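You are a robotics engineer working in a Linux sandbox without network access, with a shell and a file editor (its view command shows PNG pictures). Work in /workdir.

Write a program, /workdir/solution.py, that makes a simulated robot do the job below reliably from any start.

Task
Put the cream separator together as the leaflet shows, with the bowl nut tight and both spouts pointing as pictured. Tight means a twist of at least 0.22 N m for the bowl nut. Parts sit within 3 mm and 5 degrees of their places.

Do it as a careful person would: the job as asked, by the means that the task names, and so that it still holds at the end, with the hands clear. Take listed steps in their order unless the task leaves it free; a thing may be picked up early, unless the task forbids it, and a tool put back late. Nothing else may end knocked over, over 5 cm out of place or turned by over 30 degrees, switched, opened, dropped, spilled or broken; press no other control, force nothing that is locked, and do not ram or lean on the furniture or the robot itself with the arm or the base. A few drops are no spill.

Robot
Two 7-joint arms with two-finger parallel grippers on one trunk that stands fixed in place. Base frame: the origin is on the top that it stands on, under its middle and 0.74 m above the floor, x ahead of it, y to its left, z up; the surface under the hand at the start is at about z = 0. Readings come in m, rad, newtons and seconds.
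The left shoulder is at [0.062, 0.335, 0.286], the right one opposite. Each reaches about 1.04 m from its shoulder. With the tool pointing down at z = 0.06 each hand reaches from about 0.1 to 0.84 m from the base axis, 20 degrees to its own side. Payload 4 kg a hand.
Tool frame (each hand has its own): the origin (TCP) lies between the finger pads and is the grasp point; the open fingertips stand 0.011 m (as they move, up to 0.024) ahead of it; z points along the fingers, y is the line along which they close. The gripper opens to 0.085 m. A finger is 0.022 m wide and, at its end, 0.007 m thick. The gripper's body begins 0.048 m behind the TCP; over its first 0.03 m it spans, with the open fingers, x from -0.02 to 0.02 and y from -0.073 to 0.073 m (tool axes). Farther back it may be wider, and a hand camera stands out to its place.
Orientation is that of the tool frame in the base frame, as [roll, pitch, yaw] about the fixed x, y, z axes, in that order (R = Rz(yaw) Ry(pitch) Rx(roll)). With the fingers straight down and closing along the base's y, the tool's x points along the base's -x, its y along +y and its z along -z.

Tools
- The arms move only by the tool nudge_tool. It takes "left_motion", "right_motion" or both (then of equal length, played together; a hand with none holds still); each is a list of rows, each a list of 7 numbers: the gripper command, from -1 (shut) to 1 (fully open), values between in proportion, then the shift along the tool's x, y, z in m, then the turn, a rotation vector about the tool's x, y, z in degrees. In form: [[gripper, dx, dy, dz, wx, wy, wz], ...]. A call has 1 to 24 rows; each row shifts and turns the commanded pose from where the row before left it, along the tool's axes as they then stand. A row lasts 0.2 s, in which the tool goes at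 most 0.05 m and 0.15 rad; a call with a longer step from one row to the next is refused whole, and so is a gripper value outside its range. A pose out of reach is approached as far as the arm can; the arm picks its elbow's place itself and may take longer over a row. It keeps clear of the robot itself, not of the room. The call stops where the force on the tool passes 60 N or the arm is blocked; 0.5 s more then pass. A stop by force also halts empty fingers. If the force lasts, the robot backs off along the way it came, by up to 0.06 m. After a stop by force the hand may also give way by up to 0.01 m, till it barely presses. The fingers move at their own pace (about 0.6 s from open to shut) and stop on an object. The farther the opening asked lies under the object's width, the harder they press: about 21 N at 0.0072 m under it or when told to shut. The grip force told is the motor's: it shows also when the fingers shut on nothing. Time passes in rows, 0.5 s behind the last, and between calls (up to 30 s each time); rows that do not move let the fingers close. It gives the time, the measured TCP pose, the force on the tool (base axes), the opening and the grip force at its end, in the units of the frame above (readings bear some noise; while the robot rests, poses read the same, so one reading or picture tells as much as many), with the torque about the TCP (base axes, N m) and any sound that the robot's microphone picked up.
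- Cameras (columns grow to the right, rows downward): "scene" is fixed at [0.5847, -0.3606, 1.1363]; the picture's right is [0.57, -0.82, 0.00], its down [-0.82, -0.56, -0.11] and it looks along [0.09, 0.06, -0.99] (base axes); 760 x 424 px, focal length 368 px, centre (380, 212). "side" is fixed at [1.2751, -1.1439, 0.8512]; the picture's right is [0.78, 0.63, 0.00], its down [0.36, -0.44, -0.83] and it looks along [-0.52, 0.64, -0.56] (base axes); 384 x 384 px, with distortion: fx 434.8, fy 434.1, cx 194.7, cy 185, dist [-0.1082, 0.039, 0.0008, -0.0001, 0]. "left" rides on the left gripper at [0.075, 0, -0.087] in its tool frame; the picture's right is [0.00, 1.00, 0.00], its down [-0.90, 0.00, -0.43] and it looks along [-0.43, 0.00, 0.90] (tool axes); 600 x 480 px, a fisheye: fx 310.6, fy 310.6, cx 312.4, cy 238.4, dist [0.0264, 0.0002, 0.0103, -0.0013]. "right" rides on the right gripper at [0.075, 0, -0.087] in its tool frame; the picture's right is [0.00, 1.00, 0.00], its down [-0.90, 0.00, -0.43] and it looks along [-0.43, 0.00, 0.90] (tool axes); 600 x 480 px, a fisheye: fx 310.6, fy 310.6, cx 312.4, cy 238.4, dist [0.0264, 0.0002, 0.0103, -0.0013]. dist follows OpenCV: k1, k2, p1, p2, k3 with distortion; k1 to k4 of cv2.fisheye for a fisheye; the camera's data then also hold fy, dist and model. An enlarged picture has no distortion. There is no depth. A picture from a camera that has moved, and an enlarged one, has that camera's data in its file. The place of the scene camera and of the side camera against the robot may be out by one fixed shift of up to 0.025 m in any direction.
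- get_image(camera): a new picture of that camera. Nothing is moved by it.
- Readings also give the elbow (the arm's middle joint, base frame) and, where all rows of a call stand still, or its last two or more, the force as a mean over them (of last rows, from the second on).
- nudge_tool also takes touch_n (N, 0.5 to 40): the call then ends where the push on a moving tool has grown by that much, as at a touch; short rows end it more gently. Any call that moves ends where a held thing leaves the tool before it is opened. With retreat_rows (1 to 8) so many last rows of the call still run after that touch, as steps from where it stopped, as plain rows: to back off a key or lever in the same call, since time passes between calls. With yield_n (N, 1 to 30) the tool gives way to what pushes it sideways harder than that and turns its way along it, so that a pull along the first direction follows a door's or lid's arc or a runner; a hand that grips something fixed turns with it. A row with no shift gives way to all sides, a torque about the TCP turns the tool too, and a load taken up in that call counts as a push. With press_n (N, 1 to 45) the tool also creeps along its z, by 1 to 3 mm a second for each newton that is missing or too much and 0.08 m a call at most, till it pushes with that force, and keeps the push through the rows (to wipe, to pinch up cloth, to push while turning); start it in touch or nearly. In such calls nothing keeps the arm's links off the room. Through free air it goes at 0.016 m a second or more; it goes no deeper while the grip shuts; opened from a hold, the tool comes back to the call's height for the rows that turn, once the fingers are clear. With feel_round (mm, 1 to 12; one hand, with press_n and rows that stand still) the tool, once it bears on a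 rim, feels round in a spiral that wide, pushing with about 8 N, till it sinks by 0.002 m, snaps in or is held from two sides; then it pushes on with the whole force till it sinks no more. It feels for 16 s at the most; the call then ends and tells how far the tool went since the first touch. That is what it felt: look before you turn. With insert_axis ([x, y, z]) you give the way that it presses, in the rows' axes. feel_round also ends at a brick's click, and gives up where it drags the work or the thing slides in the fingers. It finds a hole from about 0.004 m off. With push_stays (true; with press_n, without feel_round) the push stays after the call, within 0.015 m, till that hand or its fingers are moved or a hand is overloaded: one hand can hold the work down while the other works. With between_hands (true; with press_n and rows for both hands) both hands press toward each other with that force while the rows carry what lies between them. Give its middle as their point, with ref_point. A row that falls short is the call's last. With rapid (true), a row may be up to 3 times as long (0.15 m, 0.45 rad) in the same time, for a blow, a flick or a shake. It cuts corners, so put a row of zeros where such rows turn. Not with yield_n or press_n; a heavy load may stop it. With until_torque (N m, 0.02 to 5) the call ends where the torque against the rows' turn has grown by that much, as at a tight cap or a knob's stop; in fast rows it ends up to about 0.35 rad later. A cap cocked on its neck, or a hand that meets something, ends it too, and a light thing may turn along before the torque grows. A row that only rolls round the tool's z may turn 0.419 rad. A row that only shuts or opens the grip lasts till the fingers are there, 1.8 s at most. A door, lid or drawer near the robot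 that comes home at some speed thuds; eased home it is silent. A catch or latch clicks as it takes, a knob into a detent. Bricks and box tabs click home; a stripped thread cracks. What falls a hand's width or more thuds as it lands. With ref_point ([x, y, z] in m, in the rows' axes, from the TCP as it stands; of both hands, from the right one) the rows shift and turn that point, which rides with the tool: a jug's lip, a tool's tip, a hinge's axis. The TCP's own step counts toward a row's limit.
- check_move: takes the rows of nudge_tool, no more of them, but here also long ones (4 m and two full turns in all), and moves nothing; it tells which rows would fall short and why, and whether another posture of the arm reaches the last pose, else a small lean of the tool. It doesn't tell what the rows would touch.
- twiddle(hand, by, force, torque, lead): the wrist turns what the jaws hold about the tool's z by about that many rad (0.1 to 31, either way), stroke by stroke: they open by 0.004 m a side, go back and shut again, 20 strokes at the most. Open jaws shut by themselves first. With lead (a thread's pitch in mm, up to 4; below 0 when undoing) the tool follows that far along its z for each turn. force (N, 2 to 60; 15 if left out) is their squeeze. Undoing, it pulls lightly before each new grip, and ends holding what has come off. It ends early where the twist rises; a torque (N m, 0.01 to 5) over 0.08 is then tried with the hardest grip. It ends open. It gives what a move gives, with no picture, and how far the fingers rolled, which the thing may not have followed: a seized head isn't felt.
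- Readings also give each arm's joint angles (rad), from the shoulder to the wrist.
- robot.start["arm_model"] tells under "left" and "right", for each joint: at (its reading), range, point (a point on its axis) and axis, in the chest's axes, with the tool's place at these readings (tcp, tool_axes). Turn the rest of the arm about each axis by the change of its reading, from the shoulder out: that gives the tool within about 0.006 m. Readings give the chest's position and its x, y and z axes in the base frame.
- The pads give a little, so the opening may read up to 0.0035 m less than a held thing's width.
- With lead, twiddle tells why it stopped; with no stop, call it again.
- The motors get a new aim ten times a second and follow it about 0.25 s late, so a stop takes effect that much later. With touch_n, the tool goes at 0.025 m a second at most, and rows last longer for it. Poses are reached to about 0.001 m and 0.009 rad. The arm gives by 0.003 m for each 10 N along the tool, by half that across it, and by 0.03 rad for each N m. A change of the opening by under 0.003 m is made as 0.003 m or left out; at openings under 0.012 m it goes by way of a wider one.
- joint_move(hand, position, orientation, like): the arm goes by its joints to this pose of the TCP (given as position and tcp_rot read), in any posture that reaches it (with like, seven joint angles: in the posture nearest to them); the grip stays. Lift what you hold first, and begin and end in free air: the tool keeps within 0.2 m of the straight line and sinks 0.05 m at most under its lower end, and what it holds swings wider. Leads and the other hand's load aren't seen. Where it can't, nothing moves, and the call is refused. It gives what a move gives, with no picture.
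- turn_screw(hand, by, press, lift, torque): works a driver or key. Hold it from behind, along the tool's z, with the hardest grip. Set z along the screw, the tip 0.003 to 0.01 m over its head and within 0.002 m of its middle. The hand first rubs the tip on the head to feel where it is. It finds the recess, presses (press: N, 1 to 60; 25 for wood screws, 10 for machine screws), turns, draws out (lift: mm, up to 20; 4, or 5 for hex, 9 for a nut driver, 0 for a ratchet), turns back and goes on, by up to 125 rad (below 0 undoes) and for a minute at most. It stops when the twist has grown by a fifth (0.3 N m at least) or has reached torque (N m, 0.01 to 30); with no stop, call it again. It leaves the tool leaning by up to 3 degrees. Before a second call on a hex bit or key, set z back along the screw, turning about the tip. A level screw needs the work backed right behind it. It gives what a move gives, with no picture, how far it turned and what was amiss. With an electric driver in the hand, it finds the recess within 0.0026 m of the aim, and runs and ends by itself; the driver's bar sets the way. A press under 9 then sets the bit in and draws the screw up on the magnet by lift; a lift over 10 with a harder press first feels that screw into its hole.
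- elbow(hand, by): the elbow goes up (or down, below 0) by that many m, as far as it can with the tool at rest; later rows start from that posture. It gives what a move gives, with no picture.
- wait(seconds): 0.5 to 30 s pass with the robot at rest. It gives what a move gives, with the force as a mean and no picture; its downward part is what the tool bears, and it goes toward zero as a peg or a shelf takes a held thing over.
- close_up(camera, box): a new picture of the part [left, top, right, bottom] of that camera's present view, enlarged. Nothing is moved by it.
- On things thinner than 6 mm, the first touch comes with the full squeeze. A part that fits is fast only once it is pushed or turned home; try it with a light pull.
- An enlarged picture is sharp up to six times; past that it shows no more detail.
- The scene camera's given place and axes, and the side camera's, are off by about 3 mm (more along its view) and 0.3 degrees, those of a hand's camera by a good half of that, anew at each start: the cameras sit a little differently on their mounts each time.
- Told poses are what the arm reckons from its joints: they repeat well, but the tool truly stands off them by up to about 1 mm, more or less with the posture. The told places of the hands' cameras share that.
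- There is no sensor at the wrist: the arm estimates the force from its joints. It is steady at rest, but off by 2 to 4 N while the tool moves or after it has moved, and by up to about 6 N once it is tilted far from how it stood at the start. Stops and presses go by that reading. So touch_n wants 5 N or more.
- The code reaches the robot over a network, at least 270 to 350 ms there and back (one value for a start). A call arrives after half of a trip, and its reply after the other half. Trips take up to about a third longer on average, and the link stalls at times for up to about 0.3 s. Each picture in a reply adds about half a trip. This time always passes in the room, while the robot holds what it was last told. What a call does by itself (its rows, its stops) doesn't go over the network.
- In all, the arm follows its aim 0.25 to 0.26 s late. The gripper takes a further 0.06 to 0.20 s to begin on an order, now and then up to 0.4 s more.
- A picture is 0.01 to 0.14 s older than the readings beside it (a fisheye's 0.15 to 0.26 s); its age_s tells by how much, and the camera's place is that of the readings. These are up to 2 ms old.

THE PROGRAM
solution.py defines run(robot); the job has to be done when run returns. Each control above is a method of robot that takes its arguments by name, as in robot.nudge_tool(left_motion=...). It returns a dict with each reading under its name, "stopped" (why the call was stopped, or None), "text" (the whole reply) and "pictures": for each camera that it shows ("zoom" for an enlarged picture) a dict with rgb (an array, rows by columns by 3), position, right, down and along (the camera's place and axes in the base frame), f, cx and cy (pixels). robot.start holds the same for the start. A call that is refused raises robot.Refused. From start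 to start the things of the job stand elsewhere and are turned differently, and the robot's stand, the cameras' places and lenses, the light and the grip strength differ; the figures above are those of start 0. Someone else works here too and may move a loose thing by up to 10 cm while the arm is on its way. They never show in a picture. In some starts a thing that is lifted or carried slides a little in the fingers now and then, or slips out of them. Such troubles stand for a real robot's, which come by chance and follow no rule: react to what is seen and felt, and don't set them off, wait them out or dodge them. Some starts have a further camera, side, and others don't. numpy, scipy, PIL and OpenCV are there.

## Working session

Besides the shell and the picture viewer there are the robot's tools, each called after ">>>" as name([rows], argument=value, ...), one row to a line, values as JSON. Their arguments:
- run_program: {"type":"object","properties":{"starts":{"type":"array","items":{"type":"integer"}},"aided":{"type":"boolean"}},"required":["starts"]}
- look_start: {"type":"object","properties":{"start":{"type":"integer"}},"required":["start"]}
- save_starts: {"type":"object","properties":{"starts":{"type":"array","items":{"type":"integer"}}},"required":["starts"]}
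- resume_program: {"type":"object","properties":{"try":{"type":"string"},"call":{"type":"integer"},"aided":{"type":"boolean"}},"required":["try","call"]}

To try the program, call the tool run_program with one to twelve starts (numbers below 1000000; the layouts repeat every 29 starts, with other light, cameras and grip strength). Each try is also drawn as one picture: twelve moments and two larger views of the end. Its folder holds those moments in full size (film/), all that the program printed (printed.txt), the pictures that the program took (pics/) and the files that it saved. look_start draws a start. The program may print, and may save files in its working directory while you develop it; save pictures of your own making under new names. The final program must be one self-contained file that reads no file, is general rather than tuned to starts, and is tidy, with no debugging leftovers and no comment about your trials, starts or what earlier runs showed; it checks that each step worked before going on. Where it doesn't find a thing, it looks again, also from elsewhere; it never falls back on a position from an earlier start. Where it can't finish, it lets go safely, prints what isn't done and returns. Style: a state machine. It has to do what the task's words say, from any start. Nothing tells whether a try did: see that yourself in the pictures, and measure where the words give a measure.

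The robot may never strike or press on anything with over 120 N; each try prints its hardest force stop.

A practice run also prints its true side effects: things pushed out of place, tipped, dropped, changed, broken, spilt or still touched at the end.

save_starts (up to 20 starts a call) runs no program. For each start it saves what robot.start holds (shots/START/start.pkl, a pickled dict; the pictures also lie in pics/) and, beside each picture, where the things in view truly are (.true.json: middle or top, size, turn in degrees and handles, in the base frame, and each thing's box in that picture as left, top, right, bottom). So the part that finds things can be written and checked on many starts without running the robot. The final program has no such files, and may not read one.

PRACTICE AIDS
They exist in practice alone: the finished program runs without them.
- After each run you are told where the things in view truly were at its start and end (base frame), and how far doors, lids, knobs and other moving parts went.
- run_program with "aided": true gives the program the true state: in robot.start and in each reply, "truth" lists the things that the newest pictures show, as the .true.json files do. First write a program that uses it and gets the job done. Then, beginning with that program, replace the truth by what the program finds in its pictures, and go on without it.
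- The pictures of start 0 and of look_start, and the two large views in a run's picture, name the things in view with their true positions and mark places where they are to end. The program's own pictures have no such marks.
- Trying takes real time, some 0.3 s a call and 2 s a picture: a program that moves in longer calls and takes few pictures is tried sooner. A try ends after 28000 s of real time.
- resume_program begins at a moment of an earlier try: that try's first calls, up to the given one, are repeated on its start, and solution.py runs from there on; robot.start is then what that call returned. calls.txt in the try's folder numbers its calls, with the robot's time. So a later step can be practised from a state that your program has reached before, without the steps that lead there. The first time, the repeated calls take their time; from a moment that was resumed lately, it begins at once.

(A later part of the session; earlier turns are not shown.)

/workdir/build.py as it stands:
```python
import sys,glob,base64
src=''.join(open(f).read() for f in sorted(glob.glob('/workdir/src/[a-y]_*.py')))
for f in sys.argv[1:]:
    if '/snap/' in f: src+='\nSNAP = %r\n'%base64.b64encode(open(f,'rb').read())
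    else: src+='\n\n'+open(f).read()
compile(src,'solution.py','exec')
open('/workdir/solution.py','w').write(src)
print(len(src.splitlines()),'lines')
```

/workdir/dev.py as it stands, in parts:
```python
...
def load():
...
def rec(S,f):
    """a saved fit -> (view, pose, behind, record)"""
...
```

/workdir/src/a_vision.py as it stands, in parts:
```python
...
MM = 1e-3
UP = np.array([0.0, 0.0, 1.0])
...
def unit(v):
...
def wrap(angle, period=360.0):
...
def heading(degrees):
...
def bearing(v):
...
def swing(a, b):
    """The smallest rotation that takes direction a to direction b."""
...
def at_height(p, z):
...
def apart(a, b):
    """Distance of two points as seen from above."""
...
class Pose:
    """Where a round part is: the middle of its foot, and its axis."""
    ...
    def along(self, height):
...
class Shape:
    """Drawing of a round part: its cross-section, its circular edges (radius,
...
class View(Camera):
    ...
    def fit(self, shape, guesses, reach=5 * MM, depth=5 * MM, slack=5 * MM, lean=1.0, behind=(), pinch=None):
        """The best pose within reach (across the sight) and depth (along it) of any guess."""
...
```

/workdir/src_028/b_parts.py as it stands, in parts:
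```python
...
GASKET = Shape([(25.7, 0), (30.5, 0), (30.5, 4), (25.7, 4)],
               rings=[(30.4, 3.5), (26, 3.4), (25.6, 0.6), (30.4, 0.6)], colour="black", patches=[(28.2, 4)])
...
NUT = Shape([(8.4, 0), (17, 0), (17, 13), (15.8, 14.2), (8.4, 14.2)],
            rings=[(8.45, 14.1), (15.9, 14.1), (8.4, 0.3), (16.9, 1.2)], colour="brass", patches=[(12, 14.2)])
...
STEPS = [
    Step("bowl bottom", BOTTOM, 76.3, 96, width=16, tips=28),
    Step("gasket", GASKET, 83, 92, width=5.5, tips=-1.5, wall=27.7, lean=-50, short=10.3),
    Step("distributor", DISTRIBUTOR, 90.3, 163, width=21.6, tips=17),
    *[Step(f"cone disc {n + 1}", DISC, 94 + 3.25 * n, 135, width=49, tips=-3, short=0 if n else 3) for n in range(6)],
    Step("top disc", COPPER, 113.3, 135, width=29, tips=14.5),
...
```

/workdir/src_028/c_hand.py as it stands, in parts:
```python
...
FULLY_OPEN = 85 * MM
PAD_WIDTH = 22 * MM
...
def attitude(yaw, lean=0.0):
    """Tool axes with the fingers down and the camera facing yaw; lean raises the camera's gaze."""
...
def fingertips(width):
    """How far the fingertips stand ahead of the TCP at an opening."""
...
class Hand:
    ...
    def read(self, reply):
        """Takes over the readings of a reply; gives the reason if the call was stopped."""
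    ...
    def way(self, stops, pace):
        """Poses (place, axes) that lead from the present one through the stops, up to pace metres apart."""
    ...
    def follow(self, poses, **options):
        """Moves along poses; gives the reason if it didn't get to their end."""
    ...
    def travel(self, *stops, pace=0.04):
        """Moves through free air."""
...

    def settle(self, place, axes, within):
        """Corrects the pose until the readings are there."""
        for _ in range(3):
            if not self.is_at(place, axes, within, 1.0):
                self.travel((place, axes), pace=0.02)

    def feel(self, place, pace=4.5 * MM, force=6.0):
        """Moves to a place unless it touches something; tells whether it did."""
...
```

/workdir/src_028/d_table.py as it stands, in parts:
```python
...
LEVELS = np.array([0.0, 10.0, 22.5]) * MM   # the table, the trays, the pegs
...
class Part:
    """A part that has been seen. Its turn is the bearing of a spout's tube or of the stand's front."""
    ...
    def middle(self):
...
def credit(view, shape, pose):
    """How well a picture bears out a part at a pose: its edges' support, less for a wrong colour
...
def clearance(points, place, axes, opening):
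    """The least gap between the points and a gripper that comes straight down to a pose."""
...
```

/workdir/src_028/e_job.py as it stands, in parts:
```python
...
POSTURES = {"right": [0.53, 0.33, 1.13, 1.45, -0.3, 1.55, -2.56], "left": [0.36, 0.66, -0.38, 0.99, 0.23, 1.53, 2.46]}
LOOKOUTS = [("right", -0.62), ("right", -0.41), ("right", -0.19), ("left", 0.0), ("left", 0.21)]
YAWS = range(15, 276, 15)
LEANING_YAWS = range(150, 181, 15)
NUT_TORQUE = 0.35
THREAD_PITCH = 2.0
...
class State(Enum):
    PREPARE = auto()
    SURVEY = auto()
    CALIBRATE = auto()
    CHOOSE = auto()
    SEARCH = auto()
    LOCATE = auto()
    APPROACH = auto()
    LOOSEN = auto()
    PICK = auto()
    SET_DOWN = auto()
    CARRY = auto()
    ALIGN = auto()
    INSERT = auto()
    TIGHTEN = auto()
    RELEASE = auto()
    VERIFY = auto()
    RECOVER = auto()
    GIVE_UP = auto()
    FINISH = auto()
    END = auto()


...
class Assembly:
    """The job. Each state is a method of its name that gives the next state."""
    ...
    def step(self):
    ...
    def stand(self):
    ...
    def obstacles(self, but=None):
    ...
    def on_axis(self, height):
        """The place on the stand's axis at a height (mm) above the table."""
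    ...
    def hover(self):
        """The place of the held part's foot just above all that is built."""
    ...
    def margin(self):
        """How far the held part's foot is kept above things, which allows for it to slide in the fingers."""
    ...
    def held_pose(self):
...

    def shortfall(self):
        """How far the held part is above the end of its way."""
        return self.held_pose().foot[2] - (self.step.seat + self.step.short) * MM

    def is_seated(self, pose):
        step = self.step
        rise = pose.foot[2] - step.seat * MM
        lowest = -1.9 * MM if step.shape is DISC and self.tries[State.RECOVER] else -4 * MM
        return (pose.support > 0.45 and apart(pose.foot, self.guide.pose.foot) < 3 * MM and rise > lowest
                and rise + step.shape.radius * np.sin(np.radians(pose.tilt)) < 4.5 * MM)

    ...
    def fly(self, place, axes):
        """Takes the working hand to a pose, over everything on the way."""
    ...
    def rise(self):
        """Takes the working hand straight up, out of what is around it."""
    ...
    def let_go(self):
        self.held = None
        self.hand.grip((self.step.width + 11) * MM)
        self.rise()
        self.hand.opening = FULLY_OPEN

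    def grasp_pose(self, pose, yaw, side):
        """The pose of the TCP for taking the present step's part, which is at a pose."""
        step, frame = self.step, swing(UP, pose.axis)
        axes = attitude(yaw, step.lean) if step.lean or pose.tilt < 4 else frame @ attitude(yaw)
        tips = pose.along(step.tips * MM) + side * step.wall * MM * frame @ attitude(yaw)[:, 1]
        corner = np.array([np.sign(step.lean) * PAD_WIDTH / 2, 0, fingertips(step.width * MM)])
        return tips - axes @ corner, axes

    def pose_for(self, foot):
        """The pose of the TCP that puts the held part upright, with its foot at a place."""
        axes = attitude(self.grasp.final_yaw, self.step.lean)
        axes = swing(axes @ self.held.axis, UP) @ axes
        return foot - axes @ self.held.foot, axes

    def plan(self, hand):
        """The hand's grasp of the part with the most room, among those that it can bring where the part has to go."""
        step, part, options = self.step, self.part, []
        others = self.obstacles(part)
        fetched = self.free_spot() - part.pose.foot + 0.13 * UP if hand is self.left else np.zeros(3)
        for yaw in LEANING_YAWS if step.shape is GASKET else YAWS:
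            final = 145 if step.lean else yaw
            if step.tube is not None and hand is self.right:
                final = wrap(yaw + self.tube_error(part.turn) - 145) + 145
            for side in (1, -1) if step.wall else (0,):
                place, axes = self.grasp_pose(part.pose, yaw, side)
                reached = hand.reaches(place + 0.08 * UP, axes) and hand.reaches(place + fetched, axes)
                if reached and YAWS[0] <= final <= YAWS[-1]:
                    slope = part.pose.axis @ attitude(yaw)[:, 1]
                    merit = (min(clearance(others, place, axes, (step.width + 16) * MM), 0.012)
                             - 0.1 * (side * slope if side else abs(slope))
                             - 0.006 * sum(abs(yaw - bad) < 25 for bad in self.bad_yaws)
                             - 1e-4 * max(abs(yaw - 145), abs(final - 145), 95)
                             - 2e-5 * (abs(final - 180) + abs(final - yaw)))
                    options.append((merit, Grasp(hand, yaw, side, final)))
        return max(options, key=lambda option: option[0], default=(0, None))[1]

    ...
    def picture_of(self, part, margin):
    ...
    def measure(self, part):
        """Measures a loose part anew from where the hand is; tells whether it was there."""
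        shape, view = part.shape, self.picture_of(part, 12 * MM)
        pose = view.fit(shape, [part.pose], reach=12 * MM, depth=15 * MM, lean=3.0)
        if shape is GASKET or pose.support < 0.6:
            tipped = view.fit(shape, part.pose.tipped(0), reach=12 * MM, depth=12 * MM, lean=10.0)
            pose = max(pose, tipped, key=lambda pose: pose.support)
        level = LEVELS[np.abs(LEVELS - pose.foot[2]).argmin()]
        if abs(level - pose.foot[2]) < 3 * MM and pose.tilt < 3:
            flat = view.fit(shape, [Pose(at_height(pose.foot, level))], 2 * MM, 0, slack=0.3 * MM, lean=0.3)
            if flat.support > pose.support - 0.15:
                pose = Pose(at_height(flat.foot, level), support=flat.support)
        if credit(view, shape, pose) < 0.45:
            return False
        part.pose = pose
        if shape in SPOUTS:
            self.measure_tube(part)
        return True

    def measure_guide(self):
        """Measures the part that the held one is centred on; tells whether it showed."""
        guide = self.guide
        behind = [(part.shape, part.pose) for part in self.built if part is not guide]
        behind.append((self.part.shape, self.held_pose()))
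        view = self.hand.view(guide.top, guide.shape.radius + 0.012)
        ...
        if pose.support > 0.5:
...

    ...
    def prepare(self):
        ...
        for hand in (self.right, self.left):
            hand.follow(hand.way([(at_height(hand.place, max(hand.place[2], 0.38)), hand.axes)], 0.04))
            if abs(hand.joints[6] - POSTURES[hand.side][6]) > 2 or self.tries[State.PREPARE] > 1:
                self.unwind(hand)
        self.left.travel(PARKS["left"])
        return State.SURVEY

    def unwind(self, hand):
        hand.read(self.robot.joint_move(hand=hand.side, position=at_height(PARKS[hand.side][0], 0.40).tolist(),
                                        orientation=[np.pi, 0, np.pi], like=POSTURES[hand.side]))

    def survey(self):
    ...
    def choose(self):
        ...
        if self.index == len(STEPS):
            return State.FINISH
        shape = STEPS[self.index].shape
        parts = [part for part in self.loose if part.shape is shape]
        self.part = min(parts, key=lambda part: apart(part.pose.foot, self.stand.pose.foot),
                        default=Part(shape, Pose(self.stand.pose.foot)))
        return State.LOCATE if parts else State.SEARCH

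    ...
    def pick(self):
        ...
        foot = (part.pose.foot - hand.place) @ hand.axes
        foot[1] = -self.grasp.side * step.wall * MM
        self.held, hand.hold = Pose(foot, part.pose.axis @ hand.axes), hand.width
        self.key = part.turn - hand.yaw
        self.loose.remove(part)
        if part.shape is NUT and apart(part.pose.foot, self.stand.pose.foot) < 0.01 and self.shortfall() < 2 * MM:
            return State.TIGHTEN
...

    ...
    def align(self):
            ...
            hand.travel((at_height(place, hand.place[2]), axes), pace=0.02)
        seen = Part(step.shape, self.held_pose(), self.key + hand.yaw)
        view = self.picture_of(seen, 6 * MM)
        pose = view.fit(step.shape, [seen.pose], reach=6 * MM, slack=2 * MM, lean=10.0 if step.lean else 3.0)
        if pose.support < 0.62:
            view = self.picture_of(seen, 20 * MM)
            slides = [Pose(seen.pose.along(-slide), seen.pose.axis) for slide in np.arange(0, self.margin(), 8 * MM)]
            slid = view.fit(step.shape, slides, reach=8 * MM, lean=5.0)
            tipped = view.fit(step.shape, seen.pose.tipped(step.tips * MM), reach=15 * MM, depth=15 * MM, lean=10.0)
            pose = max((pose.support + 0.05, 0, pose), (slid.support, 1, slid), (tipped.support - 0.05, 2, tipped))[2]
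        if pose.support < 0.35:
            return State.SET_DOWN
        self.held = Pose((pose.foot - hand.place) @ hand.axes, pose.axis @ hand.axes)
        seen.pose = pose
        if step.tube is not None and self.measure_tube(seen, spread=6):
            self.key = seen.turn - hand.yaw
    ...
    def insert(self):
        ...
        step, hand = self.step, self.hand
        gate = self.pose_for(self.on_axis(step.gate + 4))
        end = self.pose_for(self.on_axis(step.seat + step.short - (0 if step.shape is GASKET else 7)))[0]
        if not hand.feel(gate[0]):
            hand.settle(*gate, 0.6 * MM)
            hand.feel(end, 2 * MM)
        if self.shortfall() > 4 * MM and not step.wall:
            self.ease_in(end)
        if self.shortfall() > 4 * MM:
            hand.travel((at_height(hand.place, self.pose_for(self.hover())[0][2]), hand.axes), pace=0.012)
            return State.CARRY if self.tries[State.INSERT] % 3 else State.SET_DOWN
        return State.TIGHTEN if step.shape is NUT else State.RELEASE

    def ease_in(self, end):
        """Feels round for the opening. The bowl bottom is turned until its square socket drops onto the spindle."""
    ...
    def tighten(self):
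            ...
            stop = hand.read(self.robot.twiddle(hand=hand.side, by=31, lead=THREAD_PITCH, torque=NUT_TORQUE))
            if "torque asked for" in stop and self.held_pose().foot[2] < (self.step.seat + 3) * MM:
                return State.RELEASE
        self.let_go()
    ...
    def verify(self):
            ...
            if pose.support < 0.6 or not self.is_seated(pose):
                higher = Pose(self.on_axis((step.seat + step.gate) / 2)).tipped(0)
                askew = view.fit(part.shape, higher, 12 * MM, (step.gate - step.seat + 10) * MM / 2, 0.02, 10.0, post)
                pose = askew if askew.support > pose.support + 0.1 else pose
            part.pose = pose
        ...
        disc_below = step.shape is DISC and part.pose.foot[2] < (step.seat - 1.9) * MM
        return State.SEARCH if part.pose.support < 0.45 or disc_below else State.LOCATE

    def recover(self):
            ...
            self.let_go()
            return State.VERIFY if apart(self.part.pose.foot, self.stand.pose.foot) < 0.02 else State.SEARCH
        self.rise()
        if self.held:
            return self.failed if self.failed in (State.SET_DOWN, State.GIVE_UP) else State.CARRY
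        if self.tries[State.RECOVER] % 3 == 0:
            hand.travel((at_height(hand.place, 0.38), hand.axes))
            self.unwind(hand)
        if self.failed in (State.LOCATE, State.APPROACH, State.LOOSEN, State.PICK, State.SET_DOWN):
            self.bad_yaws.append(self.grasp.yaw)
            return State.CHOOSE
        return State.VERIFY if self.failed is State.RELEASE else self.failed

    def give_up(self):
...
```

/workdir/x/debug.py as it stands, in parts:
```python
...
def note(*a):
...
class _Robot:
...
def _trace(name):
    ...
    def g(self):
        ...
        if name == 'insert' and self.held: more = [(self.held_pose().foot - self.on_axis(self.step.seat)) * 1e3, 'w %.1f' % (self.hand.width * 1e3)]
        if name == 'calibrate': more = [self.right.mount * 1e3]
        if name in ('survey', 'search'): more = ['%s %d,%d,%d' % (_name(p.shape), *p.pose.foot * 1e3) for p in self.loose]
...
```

View /workdir/v/m.png

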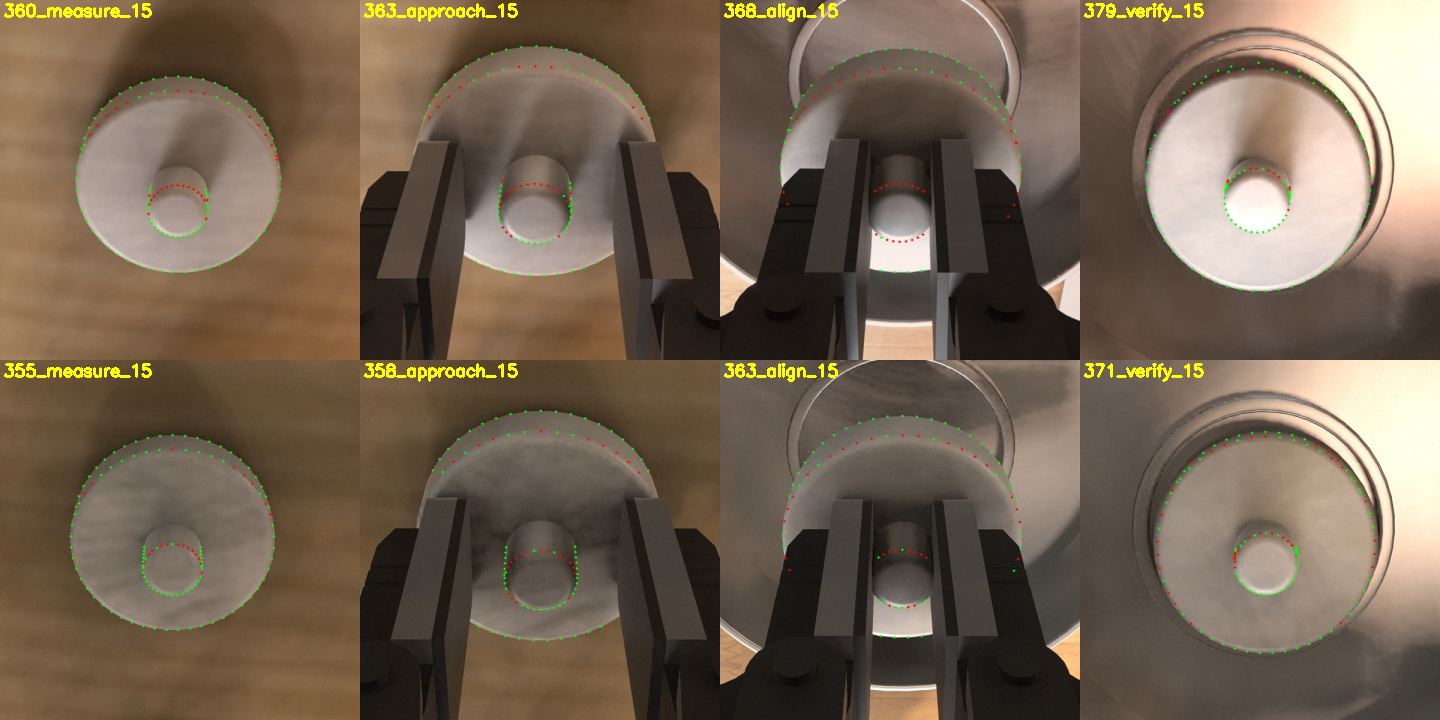

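```bash
cd /workdir && cat > t19.py <<'E'
from dev import *
S=load(); MM=1e-3
fs=[f for f in sorted(glob.glob('runs/02[78]_start*/ov/*_15.pkl')) if 'guide' not in f]
R=[(f,)+rec(S,f) for f in fs]; R=[x for x in R if x[4]['shape']=='FLOAT']
print(len(R))
def score(rings,show=False):
    sh=S.Shape([(0,0),(22,0),(22,10.5),(20.5,12),(6,12),(6,22.5),(4.8,24),(0,24)],rings=rings,walls=[(6,14,21)])
    out=[]
    for f,v,pose,beh,r in R:
        g=S.Pose(*r['guesses'][0])
        if 'verify' in f: p=v.fit(sh,[g],8*MM,12*MM,lean=5.)
        else: p=v.fit(sh,[g],6*MM,5*MM,slack=2*MM,lean=3.)
        out.append((f.split('_')[-2],p.support,(p.foot-g.foot)[2]*1e3,p.tilt))
    for k in ('measure','approach','align','verify'):
        a=np.array([o[1:] for o in out if o[0]==k]); 
        if show: print(k,len(a),'sup',a[:,0].mean().round(2),a[:,0].min().round(2),'dz',a[:,1].round(1),'tilt',a[:,2].max().round(1))
    return np.mean([o[1] for o in out])
print(score([(21.7,11),(5.9,22),(21.9,3)],True))
for a in [(21.4,11.6),(21.1,12),(20.8,12.4)]:
  for b in [(5.5,23),(5.2,23.6),(4.9,24)]:
    print(a,b,round(score([a,b,(21.9,3)]),3))
E
python3 t19.py
```

```text
59
measure 14 sup 0.76 0.71 dz [ -0.1  -0.1   0.   -0.4 -11.   -0.5   0.1   0.1  -0.2  -0.4  -0.1   0.2  -0.1  -0.1] tilt 0.8
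approach 14 sup 0.71 0.67 dz [-0.5 -1.7 -0.6 -0.6 -0.3 -1.2 -0.1 -1.4 -0.8 -0.8 -0.7 -0.5 -0.6 -0.8] tilt 0.8
align 17 sup 0.61 0.53 dz [-0.8 -0.5 -0.2 -1.2  0.5 -1.3 -0.1 -0.4 -0.5 -0.5 -0.6 -0.6 -0.3 -0.5 -0.2 -0.3 -0.2] tilt 1.3
verify 14 sup 0.73 0.55 dz [ 0.4 -2.6  0.9 -5.4  1.4  1.  -5.  -3.2  1.  -2.1  0.8  0.3 -0.3 -2.1] tilt 2.7
0.6998247342391737
(21.4, 11.6) (5.5, 23) 0.643
(21.4, 11.6) (5.2, 23.6) 0.644
(21.4, 11.6) (4.9, 24) 0.65
(21.1, 12) (5.5, 23) 0.627
(21.1, 12) (5.2, 23.6) 0.642
(21.1, 12) (4.9, 24) 0.641
(20.8, 12.4) (5.5, 23) 0.62
(20.8, 12.4) (5.2, 23.6) 0.622
(20.8, 12.4) (4.9, 24) 0.649
```

```bash
cd /workdir && cat > ed.py <<'E'
def sub(f,a,b):
    f={'A':'src/a_vision.py','B':'src/b_parts.py','C':'src/c_hand.py','D':'src/d_table.py','E':'src/e_job.py'}.get(f,f)
    s=open(f).read(); assert s.count(a)==1,(f,a,s.count(a))
    open(f,'w').write(s.replace(a,b))
E
python3 - <<'E'
from ed import sub
sub('B','wall=27.7, lean=-50, short=10.3','wall=28, lean=-50, short=7.5')
sub('E','LEANING_YAWS = range(150, 181, 15)\n','LEANING_YAWS = range(240, 271, 15)      # these keep a leaning hand\'s wrist bent\nDIP = 0.1           # slope at which the gasket goes on, its far side first\n')
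sub('E','    VERIFY = auto()\n','    VERIFY = auto()\n    NUDGE = auto()\n')
sub('E','''    def shortfall(self):''','''    def pinch(self, pose):
        """The point at which the pads hold the part, when that is at a pose."""
        across = self.hand.axes[:, 1]
        outward = self.grasp.side * unit(across - pose.axis * (across @ pose.axis))
        return pose.along((self.step.tips + 3.5) * MM) + self.step.wall * MM * outward

    def is_on_stand(self, part):
        return apart(part.pose.foot, self.stand.pose.foot) < 0.02

    def shortfall(self):''')
sub('E','else -4 * MM\n','else -7 * MM\n')
sub('E','''        axes = attitude(yaw, step.lean) if step.lean or pose.tilt < 4 else frame @ attitude(yaw)
''','''        if step.lean:
            axes = attitude(yaw, step.lean - np.degrees(pose.axis @ heading(yaw)))
        else:
            axes = attitude(yaw) if pose.tilt < 4 else frame @ attitude(yaw)
''')
sub('E','''        axes = swing(axes @ self.held.axis, UP) @ axes
''','''        axis = unit(UP - DIP * self.grasp.side * axes[:, 1]) if self.step.lean else UP
        axes = swing(axes @ self.held.axis, axis) @ axes
''')
sub('E','final = 145 if step.lean else yaw','final = 250 if step.lean else yaw')
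sub('E','part.pose.tipped(0), reach=12','part.pose.tipped(part.pose.foot), reach=12')
sub('E','''        level = LEVELS[np.abs(LEVELS - pose.foot[2]).argmin()]
        if abs(level - pose.foot[2]) < 3 * MM and pose.tilt < 3:
            flat = view.fit(shape, [Pose(at_height(pose.foot, level))], 2 * MM, 0, slack=0.3 * MM, lean=0.3)
            if flat.support > pose.support - 0.15:
                pose = Pose(at_height(flat.foot, level), support=flat.support)
        if credit(view, shape, pose) < 0.45:
            return False
''','''        level, flat = LEVELS[np.abs(LEVELS - pose.foot[2]).argmin()], pose
        if abs(level - pose.foot[2]) < 3 * MM and pose.tilt < 3:
            flat = view.fit(shape, [Pose(at_height(pose.foot, level))], 2 * MM, 0, slack=0.3 * MM, lean=0.3)
            flat = Pose(at_height(flat.foot, level), support=flat.support)
        if max(credit(view, shape, pose), credit(view, shape, flat)) < 0.45:
            return False
        pose = flat if flat.support > pose.support - 0.15 else pose
''')
sub('E','''    def measure_guide(self):''','''    def measure_held(self):
        """The pose of the part in the fingers, in which it may have drooped, slid or tipped."""
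        shape, told = self.part.shape, self.held_pose()
        seen, pinch = Part(shape, told), self.pinch(told)
        view = self.picture_of(seen, 6 * MM)
        if self.step.lean:
            return view.fit(shape, told.tipped(pinch), depth=0, slack=0.02, lean=10.0, pinch=pinch)
        pose = view.fit(shape, [told], reach=6 * MM, slack=2 * MM, lean=3.0)
        if pose.support > 0.62:
            return pose
        view = self.picture_of(seen, 20 * MM)
        slides = [Pose(told.along(-slide), told.axis) for slide in np.arange(0, self.margin(), 8 * MM)]
        shifted = max(view.fit(shape, slides, reach=8 * MM, lean=5.0),
                      view.fit(shape, told.tipped(pinch), reach=15 * MM, depth=15 * MM, lean=10.0),
                      key=lambda pose: pose.support)
        return shifted if shifted.support > pose.support + 0.12 else pose

    def measure_guide(self):''')
sub('E','''        seen = Part(step.shape, self.held_pose(), self.key + hand.yaw)
        view = self.picture_of(seen, 6 * MM)
        pose = view.fit(step.shape, [seen.pose], reach=6 * MM, slack=2 * MM, lean=10.0 if step.lean else 3.0)
        if pose.support < 0.62:
            view = self.picture_of(seen, 20 * MM)
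            slides = [Pose(seen.pose.along(-slide), seen.pose.axis) for slide in np.arange(0, self.margin(), 8 * MM)]
            slid = view.fit(step.shape, slides, reach=8 * MM, lean=5.0)
            tipped = view.fit(step.shape, seen.pose.tipped(step.tips * MM), reach=15 * MM, depth=15 * MM, lean=10.0)
            pose = max((pose.support + 0.05, 0, pose), (slid.support, 1, slid), (tipped.support - 0.05, 2, tipped))[2]
        if pose.support < 0.35:
            return State.SET_DOWN
        self.held = Pose((pose.foot - hand.place) @ hand.axes, pose.axis @ hand.axes)
        seen.pose = pose
''','''        seen = Part(step.shape, self.measure_held(), self.key + hand.yaw)
        if seen.pose.support < 0.35:
            return State.SET_DOWN
        self.held = Pose((seen.pose.foot - hand.place) @ hand.axes, seen.pose.axis @ hand.axes)
''')
sub('E','''        foot[1] = -self.grasp.side * step.wall * MM
''','''        foot[1] -= (self.pinch(part.pose) - hand.place) @ hand.axes[:, 1]
''')
sub('E','if part.shape is NUT and apart(part.pose.foot, self.stand.pose.foot) < 0.01 and self.shortfall() < 2 * MM:','if part.shape is NUT and self.is_on_stand(part) and self.shortfall() < 2 * MM:')
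sub('E','''        gate = self.pose_for(self.on_axis(step.gate + 4))
        end = self.pose_for(self.on_axis(step.seat + step.short - (0 if step.shape is GASKET else 7)))[0]
        if not hand.feel(gate[0]):
            hand.settle(*gate, 0.6 * MM)
            hand.feel(end, 2 * MM)
        if self.shortfall() > 4 * MM and not step.wall:
            self.ease_in(end)
        if self.shortfall() > 4 * MM:
            hand.travel((at_height(hand.place, self.pose_for(self.hover())[0][2]), hand.axes), pace=0.012)
            return State.CARRY if self.tries[State.INSERT] % 3 else State.SET_DOWN
        return State.TIGHTEN if step.shape is NUT else State.RELEASE
''','''        gate, axes = self.pose_for(self.on_axis(step.gate + 4))
        end = self.pose_for(self.on_axis(step.seat + step.short))[0]
        if step.shape is GASKET:
            self.hook_on(gate, end, axes)
        elif not hand.feel(gate):
            hand.settle(gate, axes, 0.6 * MM)
            hand.feel(end - 0.02 * UP, 2 * MM)
        if self.shortfall() > 4 * MM and not step.wall:
            self.ease_in(end - 7 * MM * UP)
        if self.shortfall() > 4 * MM:
            hand.travel((at_height(hand.place, self.pose_for(self.hover())[0][2]), hand.axes), pace=0.012)
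            return State.CARRY if self.tries[State.INSERT] % 3 else State.SET_DOWN
        return State.TIGHTEN if step.shape is NUT else State.RELEASE

    def hook_on(self, gate, end, axes):
        """Lowers the gasket's far side behind the bowl's spigot, and draws it up against that."""
        hand, near = self.hand, self.grasp.side * unit(at_height(axes[:, 1], 0))
        if not hand.feel(gate - 1.5 * MM * near):
            hand.settle(gate - 1.5 * MM * near, axes, 0.6 * MM)
            hand.feel(end - 1.5 * MM * near, 2 * MM)
            hand.settle(at_height(end + 0.7 * MM * near, hand.place[2]), axes, 0.6 * MM)
''')
sub('E','''            if "torque asked for" in stop and self.held_pose().foot[2] < (self.step.seat + 3) * MM:
''','''            if "torque asked for" in stop:
''')
sub('E','''                higher = Pose(self.on_axis((step.seat + step.gate) / 2)).tipped(0)
                askew = view.fit(part.shape, higher, 12 * MM, (step.gate - step.seat + 10) * MM / 2, 0.02, 10.0, post)
''','''                higher, span = self.on_axis((step.seat + step.gate) / 2), (step.gate - step.seat + 10) * MM
                askew = view.fit(part.shape, Pose(higher).tipped(higher), 12 * MM, span / 2, 0.02, 10.0, post)
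''')
sub('E','''        return State.SEARCH if part.pose.support < 0.45 or disc_below else State.LOCATE
''','''        if part.pose.support < 0.45 or disc_below:
            return State.SEARCH
        return State.NUDGE if step.shape is GASKET else State.LOCATE

    def nudge(self):
        """A gasket hangs askew on the bowl's spigot. The shut fingers push its low side toward the middle."""
        hand, pose, seat = self.hand, self.part.pose, self.on_axis(self.step.seat + 1)
        low, others, options = bearing(pose.foot - seat + 0.02 * pose.axis), self.obstacles(self.part), []
        for aside in range(-60, 61, 15):
            outward, axes = heading(low + aside), attitude(wrap(low + aside - 145, 180) + 145)
            end = seat + (GASKET.radius - 1 * MM + PAD_WIDTH / 2) * outward + fingertips(0) * UP
            start = end + (apart(pose.foot, seat) + 4 * MM) * outward
            options.append((min(clearance(others, start, axes, 0), 2 * MM) - 1e-5 * abs(aside), start, end, axes))
        _, start, end, axes = max(options, key=lambda option: option[0])
        hand.opening = 0.0
        self.fly(start + 0.025 * UP, axes)
        if not hand.feel(start):
            hand.settle(start, axes, 0.6 * MM)
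            hand.feel(end, 1 * MM)
            hand.travel((start, axes), pace=0.01)
        self.rise()
        hand.opening = FULLY_OPEN
        return State.VERIFY
''')
sub('E','''            return State.VERIFY if apart(self.part.pose.foot, self.stand.pose.foot) < 0.02 else State.SEARCH
''','''            return State.VERIFY if self.is_on_stand(self.part) else State.SEARCH
''')
sub('E','''        if self.tries[State.RECOVER] % 3 == 0:
            hand.travel((at_height(hand.place, 0.38), hand.axes))
            self.unwind(hand)
        if self.failed in (State.LOCATE, State.APPROACH, State.LOOSEN, State.PICK, State.SET_DOWN):
            self.bad_yaws.append(self.grasp.yaw)
            return State.CHOOSE
        return State.VERIFY if self.failed is State.RELEASE else self.failed
''','''        hand.opening = FULLY_OPEN
        if self.tries[State.RECOVER] % 3 == 0:
            self.unwind(hand)
        if self.failed in (State.LOCATE, State.APPROACH, State.LOOSEN, State.PICK, State.SET_DOWN):
            self.bad_yaws.append(self.grasp.yaw)
            return State.VERIFY if self.is_on_stand(self.part) else State.CHOOSE
        return State.VERIFY if self.failed in (State.RELEASE, State.NUDGE) else self.failed
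''')
sub('E','''            hand.follow(hand.way([(at_height(hand.place, max(hand.place[2], 0.38)), hand.axes)], 0.04))
            if abs(hand.joints[6] - POSTURES[hand.side][6]) > 2 or self.tries[State.PREPARE] > 1:
                self.unwind(hand)
''','''            hand.lift()
            if abs(hand.joints[6] - POSTURES[hand.side][6]) > 2 or self.tries[State.PREPARE] > 1:
                self.unwind(hand)
''')
sub('E','''    def unwind(self, hand):
''','''    def unwind(self, hand):
        """Brings an arm back into its working posture."""
        hand.lift()
''')
sub('E','''            return State.FINISH
        shape = STEPS[self.index].shape
''','''            return State.FINISH
        if self.hand.joints[5] < 0:
            self.unwind(self.hand)
        shape = STEPS[self.index].shape
''')
sub('C','''    def settle(self, place''','''    def lift(self):
        """Goes straight up, well above all things, as far as it gets."""
        if self.place[2] < 0.37:
            self.follow(self.way([(at_height(self.place, 0.38), self.axes)], 0.04))

    def settle(self, place''')
sub('x/debug.py',"        if name == 'calibrate'","        if name in ('pick', 'release'): more += [np.round(np.degrees(self.hand.joints)).astype(int)]\n        if name == 'calibrate'")
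E
cat mock.py | head -120; cat x/a.py | head -40
```

```text
"""Kinematic stand-in for the robot and the vision, to exercise the state machine's logic."""
import sys, numpy as np, pickle, json, random, traceback
from scipy.spatial.transform import Rotation as R
from dev import load
S=load(); MM=1e-3
name=lambda sh:next(n for n,v in S.__dict__.items() if v is sh)
class World:
    def __init__(w,seed,trouble):
        w.r=random.Random(seed); w.trouble=trouble; w.t=0; w.calls=0; w.log=[]
        P=lambda sh,x,y,z,t=0:S.Part(sh,S.Pose(np.array([x,y,z])*MM),t)
        j=lambda:w.r.uniform(-15,15); a,b,c,d=j()+15,j(),j()+15,j()
        w.stand=P(S.STAND,542,-190,0,1)
        w.parts=[P(sh,x+a,y+b,z) for sh,x,y,z in [(S.BOTTOM,480,-402,10),(S.GASKET,654,-335,22.5),(S.DISTRIBUTOR,475,-480,10),*[(S.DISC,x,y,22.5) for x in (555,640) for y in (-487,-565,-643)],(S.COPPER,565,-407,22.5),(S.HOOD,470,-558,10),(S.NUT,569,-329,10),(S.FLOAT,649,-413,10),(S.PLUG,465,-636,10)]]
        w.parts+=[P(S.SKIM,638+c,-13+d,10,143),P(S.CREAM,623+c,191+d,10,-90),P(S.CHAMBER,443+c,-29+d,10),P(S.TANK,447+c,158+d,10)]
        w.start=pickle.load(open('shots/%d/start.pkl'%(seed%29),'rb'))
        w.h={s:dict(p=np.array(w.start[s+'_position']),R=R.from_euler('xyz',w.start[s+'_tcp_rot']).as_matrix(),w=.085,held=None) for s in('left','right')}
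        w.placed=[]
    class Refused(Exception): pass
    def reply(w,stop=None):
        w.calls+=1; w.t+=.9
        if w.calls>4000: raise RuntimeError('endless')
        d=dict(stopped=stop,text='',time=w.t)
        for s,h in w.h.items():
            d[s+'_position']=h['p'].tolist(); d[s+'_tcp_rot']=R.from_matrix(h['R']).as_euler('xyz').tolist(); d[s+'_width']=h['w']; d[s+'_joint angles']=S.POSTURES[s]
        return d
    def step_of(w,p):
        return next(s for s in S.STEPS[min(len([q for q in w.placed if q is not p]),17):]+S.STEPS if s.shape is p.shape)
    def drop(w,h):
        p=h['held'][0]; h['held']=None; st=w.step_of(p)
        if S.apart(p.pose.foot,w.stand.pose.foot)<.004:
            z=st.seat+(st.short if p.shape is S.NUT and p.pose.foot[2]>.15 else 0)
            p.pose=S.Pose(S.at_height(w.stand.pose.foot,z*MM)); w.placed.append(p)
            if w.r.random()<w.trouble*.5 and p.shape is not S.NUT: p.pose=S.Pose(p.pose.foot+[0,0,.006],S.unit(np.array([.12,0,1]))); w.log.append('askew '+name(p.shape))
        elif S.apart(p.pose.foot,w.stand.pose.foot)<.12: p.pose=S.Pose(np.array([.70,-.2+w.r.uniform(-.1,.1),0]))
        else: p.pose=S.Pose(S.at_height(p.pose.foot,.01))
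    def nudge_tool(w,left_motion=None,right_motion=None,touch_n=None,**k):
        side='left' if left_motion else 'right'; rows=left_motion or right_motion; h=w.h[side]
        assert 1<=len(rows)<=24; json.dumps(rows)
        for row in rows:
            assert -1<=row[0]<=1 and np.linalg.norm(row[1:4])<=.05 and np.radians(np.linalg.norm(row[4:]))<=.15,row
        if w.r.random()<w.trouble*.02: w.log.append('force stop'); return w.reply('force')
        for row in rows:
            w.t+=max(.2,np.linalg.norm(row[1:4])/.025 if touch_n else 0)
            ask=(row[0]+1)/2*.085
            if h['held'] and ask>h['w']+.001: w.drop(h)
            if not h['held']:
                if ask<.001 and h['w']>.001:
                    for p in [q for q in w.parts if q not in w.placed[:-1]]:
                        st=w.step_of(p); tip=h['p']+h['R']@[np.sign(st.lean)*.011,0,S.fingertips(st.width*MM)]
                        if abs(S.apart(tip,p.pose.along(st.tips*MM))-st.wall*MM)<.004 and abs(tip[2]-p.pose.foot[2]-st.tips*MM)<.009:
                            h['held']=(p,(p.pose.foot-h['p'])@h['R'],p.pose.axis@h['R'],p.turn-S.tip_and_yaw(h['R'])[1]+w.r.uniform(-4,4)); ask=st.width*MM
                            if p in w.placed: w.placed.remove(p)
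                            break
                if abs(ask-.0575)<1e-4:
                    g=w.parts[1]; a=h['R'][:,1]
                    if abs(g.pose.foot[2]-.0225)<1e-6 and S.apart(g.pose.foot,h['p'])<.005: g.pose=S.Pose(g.pose.foot+.006*a-[0,0,.001],S.turn(np.cross(S.UP,a),8)@S.UP)
                h['w']=ask
            p1=h['p']+h['R']@row[1:4]; R1=h['R']@R.from_rotvec(row[4:],degrees=True).as_matrix()
            if np.linalg.norm(p1-.31*R1[:,2]-S.SHOULDERS[side])>.733: w.log.append('short %s %s'%(side,p1.round(3))); return w.reply()
            h['p'],h['R']=p1,R1
            if h['held']:
                p,f,a,key=h['held']; p.pose=S.Pose(h['p']+h['R']@f,h['R']@a); p.turn=key+S.tip_and_yaw(h['R'])[1]; st=w.step_of(p)
                on=S.apart(p.pose.foot,w.stand.pose.foot)<.01
                floor=(st.seat+st.short-(3 if p.shape is S.GASKET else 0))*MM if on else .01
                if on and touch_n and w.r.random()<w.trouble*.03: w.log.append('jam '+name(p.shape)); return w.reply('touch')
                if p.pose.foot[2]<floor-1e-4 and (h['R']@row[1:4])[2]<0:
                    dz=floor-p.pose.foot[2]; h['p'][2]+=dz; p.pose.foot[2]+=dz; return w.reply('touch')
                if w.r.random()<w.trouble*.01:
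                    w.log.append('slip '+name(p.shape)); w.drop(h); h['w']=0; return w.reply('the held thing left the tool')
            elif touch_n and w.r.random()<w.trouble*.05:
                p=min([q for q in w.parts if q not in w.placed] or w.parts,key=lambda p:S.apart(p.pose.foot,h['p']))
                to=S.at_height(p.pose.foot+S.heading(w.r.uniform(0,360))*w.r.uniform(.02,.1),.01)
                if p not in w.placed and p.shape is not S.PLUG and to[0]<.7 and all(S.apart(to,q.pose.foot)>p.extent+q.extent+.005 for q in w.parts+[w.stand] if q is not p):
                    p.pose=S.Pose(to); w.log.append('moved '+name(p.shape))
        return w.reply()
    def twiddle(w,hand,**k):
        h=w.h[hand]; n=next(p for p in w.parts if p.shape is S.NUT); dz=min(.005,n.pose.foot[2]-.144); h['p'][2]-=dz; n.pose.foot[2]-=dz; w.t+=60
        h['held']=None; h['w']=.05
        if n not in w.placed: w.placed.append(n)
        return w.reply('the twist at the wrist rose to the torque asked for' if dz<.005 else None)
    def joint_move(w,hand,position,orientation,like):
        w.h[hand].update(p=np.array(position),R=R.from_euler('xyz',orientation).as_matrix()); return w.reply()
class V:
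    def __init__(v,w,c,r): v.w,v.c,v.r=w,c,r; w.t+=.8; w.calls+=1
    def fit(v,shape,guesses,reach=.005,depth=.005,slack=0,lean=0,behind=()):
        g=guesses[0]; c=[p for p in v.w.parts+[v.w.stand] if p.shape is shape and S.apart(p.pose.foot,g.foot)<reach+.002 and abs(p.pose.foot[2]-g.foot[2])<depth+.004]
        if not c: return S.Pose(g.foot.copy(),g.axis,.1)
        p=max(c,key=lambda p:p.pose.foot[2]); return S.Pose(p.pose.foot+np.random.normal(0,2e-4,3),p.pose.axis.copy(),.8)
    def square_turn(v,*a): return 3.,.8
def mt(v,part,spread=180):
    part.turn=S.wrap(next(p.turn for p in v.w.parts+[v.w.stand] if p.shape is part.shape)); return True
S.measure_turn=mt; S.credit=lambda v,s,p:p.support; S.solve_mount=lambda *a:np.zeros(6)
S.sightings=lambda v,wanted:[(.8,S.Part(p.shape,S.Pose(p.pose.foot.copy()+1e-5,support=.8),p.turn)) for p in v.w.parts+[v.w.stand] if wanted[p.shape] and S.apart(p.pose.foot,v.c)<v.r and p.pose.foot[2]<.03]
S.Hand.view=lambda h,c,r:V(h.robot,c,r)
for st in S.State:
    if st is not S.State.END:
        def wrapit(n,f):
            def g(self):
                self.robot.log.append(n+str(self.index)); return f(self)
            return g
        setattr(S.Assembly,st.name.lower(),wrapit(st.name.lower(),getattr(S.Assembly,st.name.lower())))
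if __name__=='__main__':
    tr=float(sys.argv[1])
    for seed in range(int(sys.argv[2]),int(sys.argv[3])):
        w=World(seed,tr); np.random.seed(seed)
        try: S.run(w)
        except Exception: traceback.print_exc(); print(w.log[-30:]); continue
        ok=[p.shape for p in w.placed]==[s.shape for s in S.STEPS]
        print(seed,ok,'t=%d calls=%d'%(w.t,w.calls),[l for l in w.log if ' ' in l][:14],[round(p.turn) for p in w.parts if p.shape in S.SPOUTS])
        if not ok or len(sys.argv)>4: print('   ',' '.join(w.log[-(500 if len(sys.argv)>4 else 60):]))
PATIENCE = 4
def run(robot):
    job = Assembly(_Robot(robot))
    pick = int(abs(robot.start['left_position'][0] * 1e4) + abs(robot.start['right_position'][1] * 1e4)) % 4
    off = [0, 10, 25, 40][pick]
    note('experiment: socket off by', off)
    _rs = Assembly.read_socket
    def rs(self):
        nxt = _rs(self)
        if self.tries[State.READ_SOCKET] == 1: self.grasp.final_yaw += off
        return nxt
    Assembly.read_socket = rs
    _ease = Assembly.ease_in
    def ease(self, end):
        hand = self.hand
        note('ease_in from', self.shortfall() * 1e3, float(hand.yaw))
        if self.step.shape is BOTTOM:
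            for _ in range(2):
                if self.shortfall() > 4 * MM:
                    hand.play([hand.row(rotation=(0, 0, 2.2))] * 24, press_n=6, until_torque=0.2)
                    note('rolled', self.shortfall() * 1e3, float(hand.yaw))
                    hand.feel(at_height(hand.place, end[2]), 2 * MM)
        if self.shortfall() > 4 * MM: _ease(self, end)
    Assembly.ease_in = ease
    _ch = Assembly.choose
    def ch(self):
        if self.index == 1: self.index = 12
        return _ch(self)
    Assembly.choose = ch
    _seated, _short, _ins = Assembly.is_seated, Assembly.shortfall, Assembly.insert
    Assembly.is_seated = lambda self, pose: _seated(self, pose) or (self.index >= 15 and pose.support > 0.3)
    Assembly.shortfall = lambda self: _short(self) - (4 * MM if self.index >= 15 else 0)
    def ins(self):
        nxt = _ins(self)
        if self.step.shape is PLUG and nxt is State.RELEASE:
            hand = self.hand
            hand.feel(hand.place - 0.012 * UP, 2 * MM)
            note('plug', (self.held_pose().foot - self.on_axis(self.step.seat)) * 1e3)
            hand.view(self.held_pose().along(0.02), 0.03)
            hand.play([hand.row()] * 8, press_n=15)
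```

```bash
cd /workdir && sed -i 's/slack=0,lean=0,behind=()):/slack=0,lean=0,behind=(),pinch=None):/' mock.py && python3 mock.py 0 0 3 2>&1 | cut -c1-300 && cat > x/b.py <<'E'
LOOKOUTS[:] = LOOKOUTS[:3]
def run(robot):
    job = Assembly(_Robot(robot))
    h = int(abs(robot.start['left_position'][0] * 1e4) + abs(robot.start['right_position'][1] * 1e4))
    _ch = Assembly.choose
    def ch(self):
        if self.index == 2: return State.FINISH
        return _ch(self)
    Assembly.choose = ch
    if h % 2:
        off = heading(h * 67 % 360) * 4.5 * MM
        note('experiment: gasket off by', off * 1e3)
        def hook(self, gate, end, axes):
            self.hand.feel(gate + off + 2 * MM * UP)
            self.hand.settle(end + off + 3 * MM * UP, axes, 0.6 * MM)
        Assembly.hook_on = hook
        globals()['DIP'] = 0.0
        _s = Assembly.shortfall
        Assembly.shortfall = lambda self: _s(self) - (2 * MM if self.index == 1 else 0)
    job.run()
E
python3 build.py x/debug.py x/b.py
```

```text
The separator is assembled.
0 True t=903 calls=380 [] [306, 56]
The separator is assembled.
1 True t=902 calls=379 [] [306, 56]
The separator is assembled.
2 True t=902 calls=379 [] [306, 56]
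1546 lines
```

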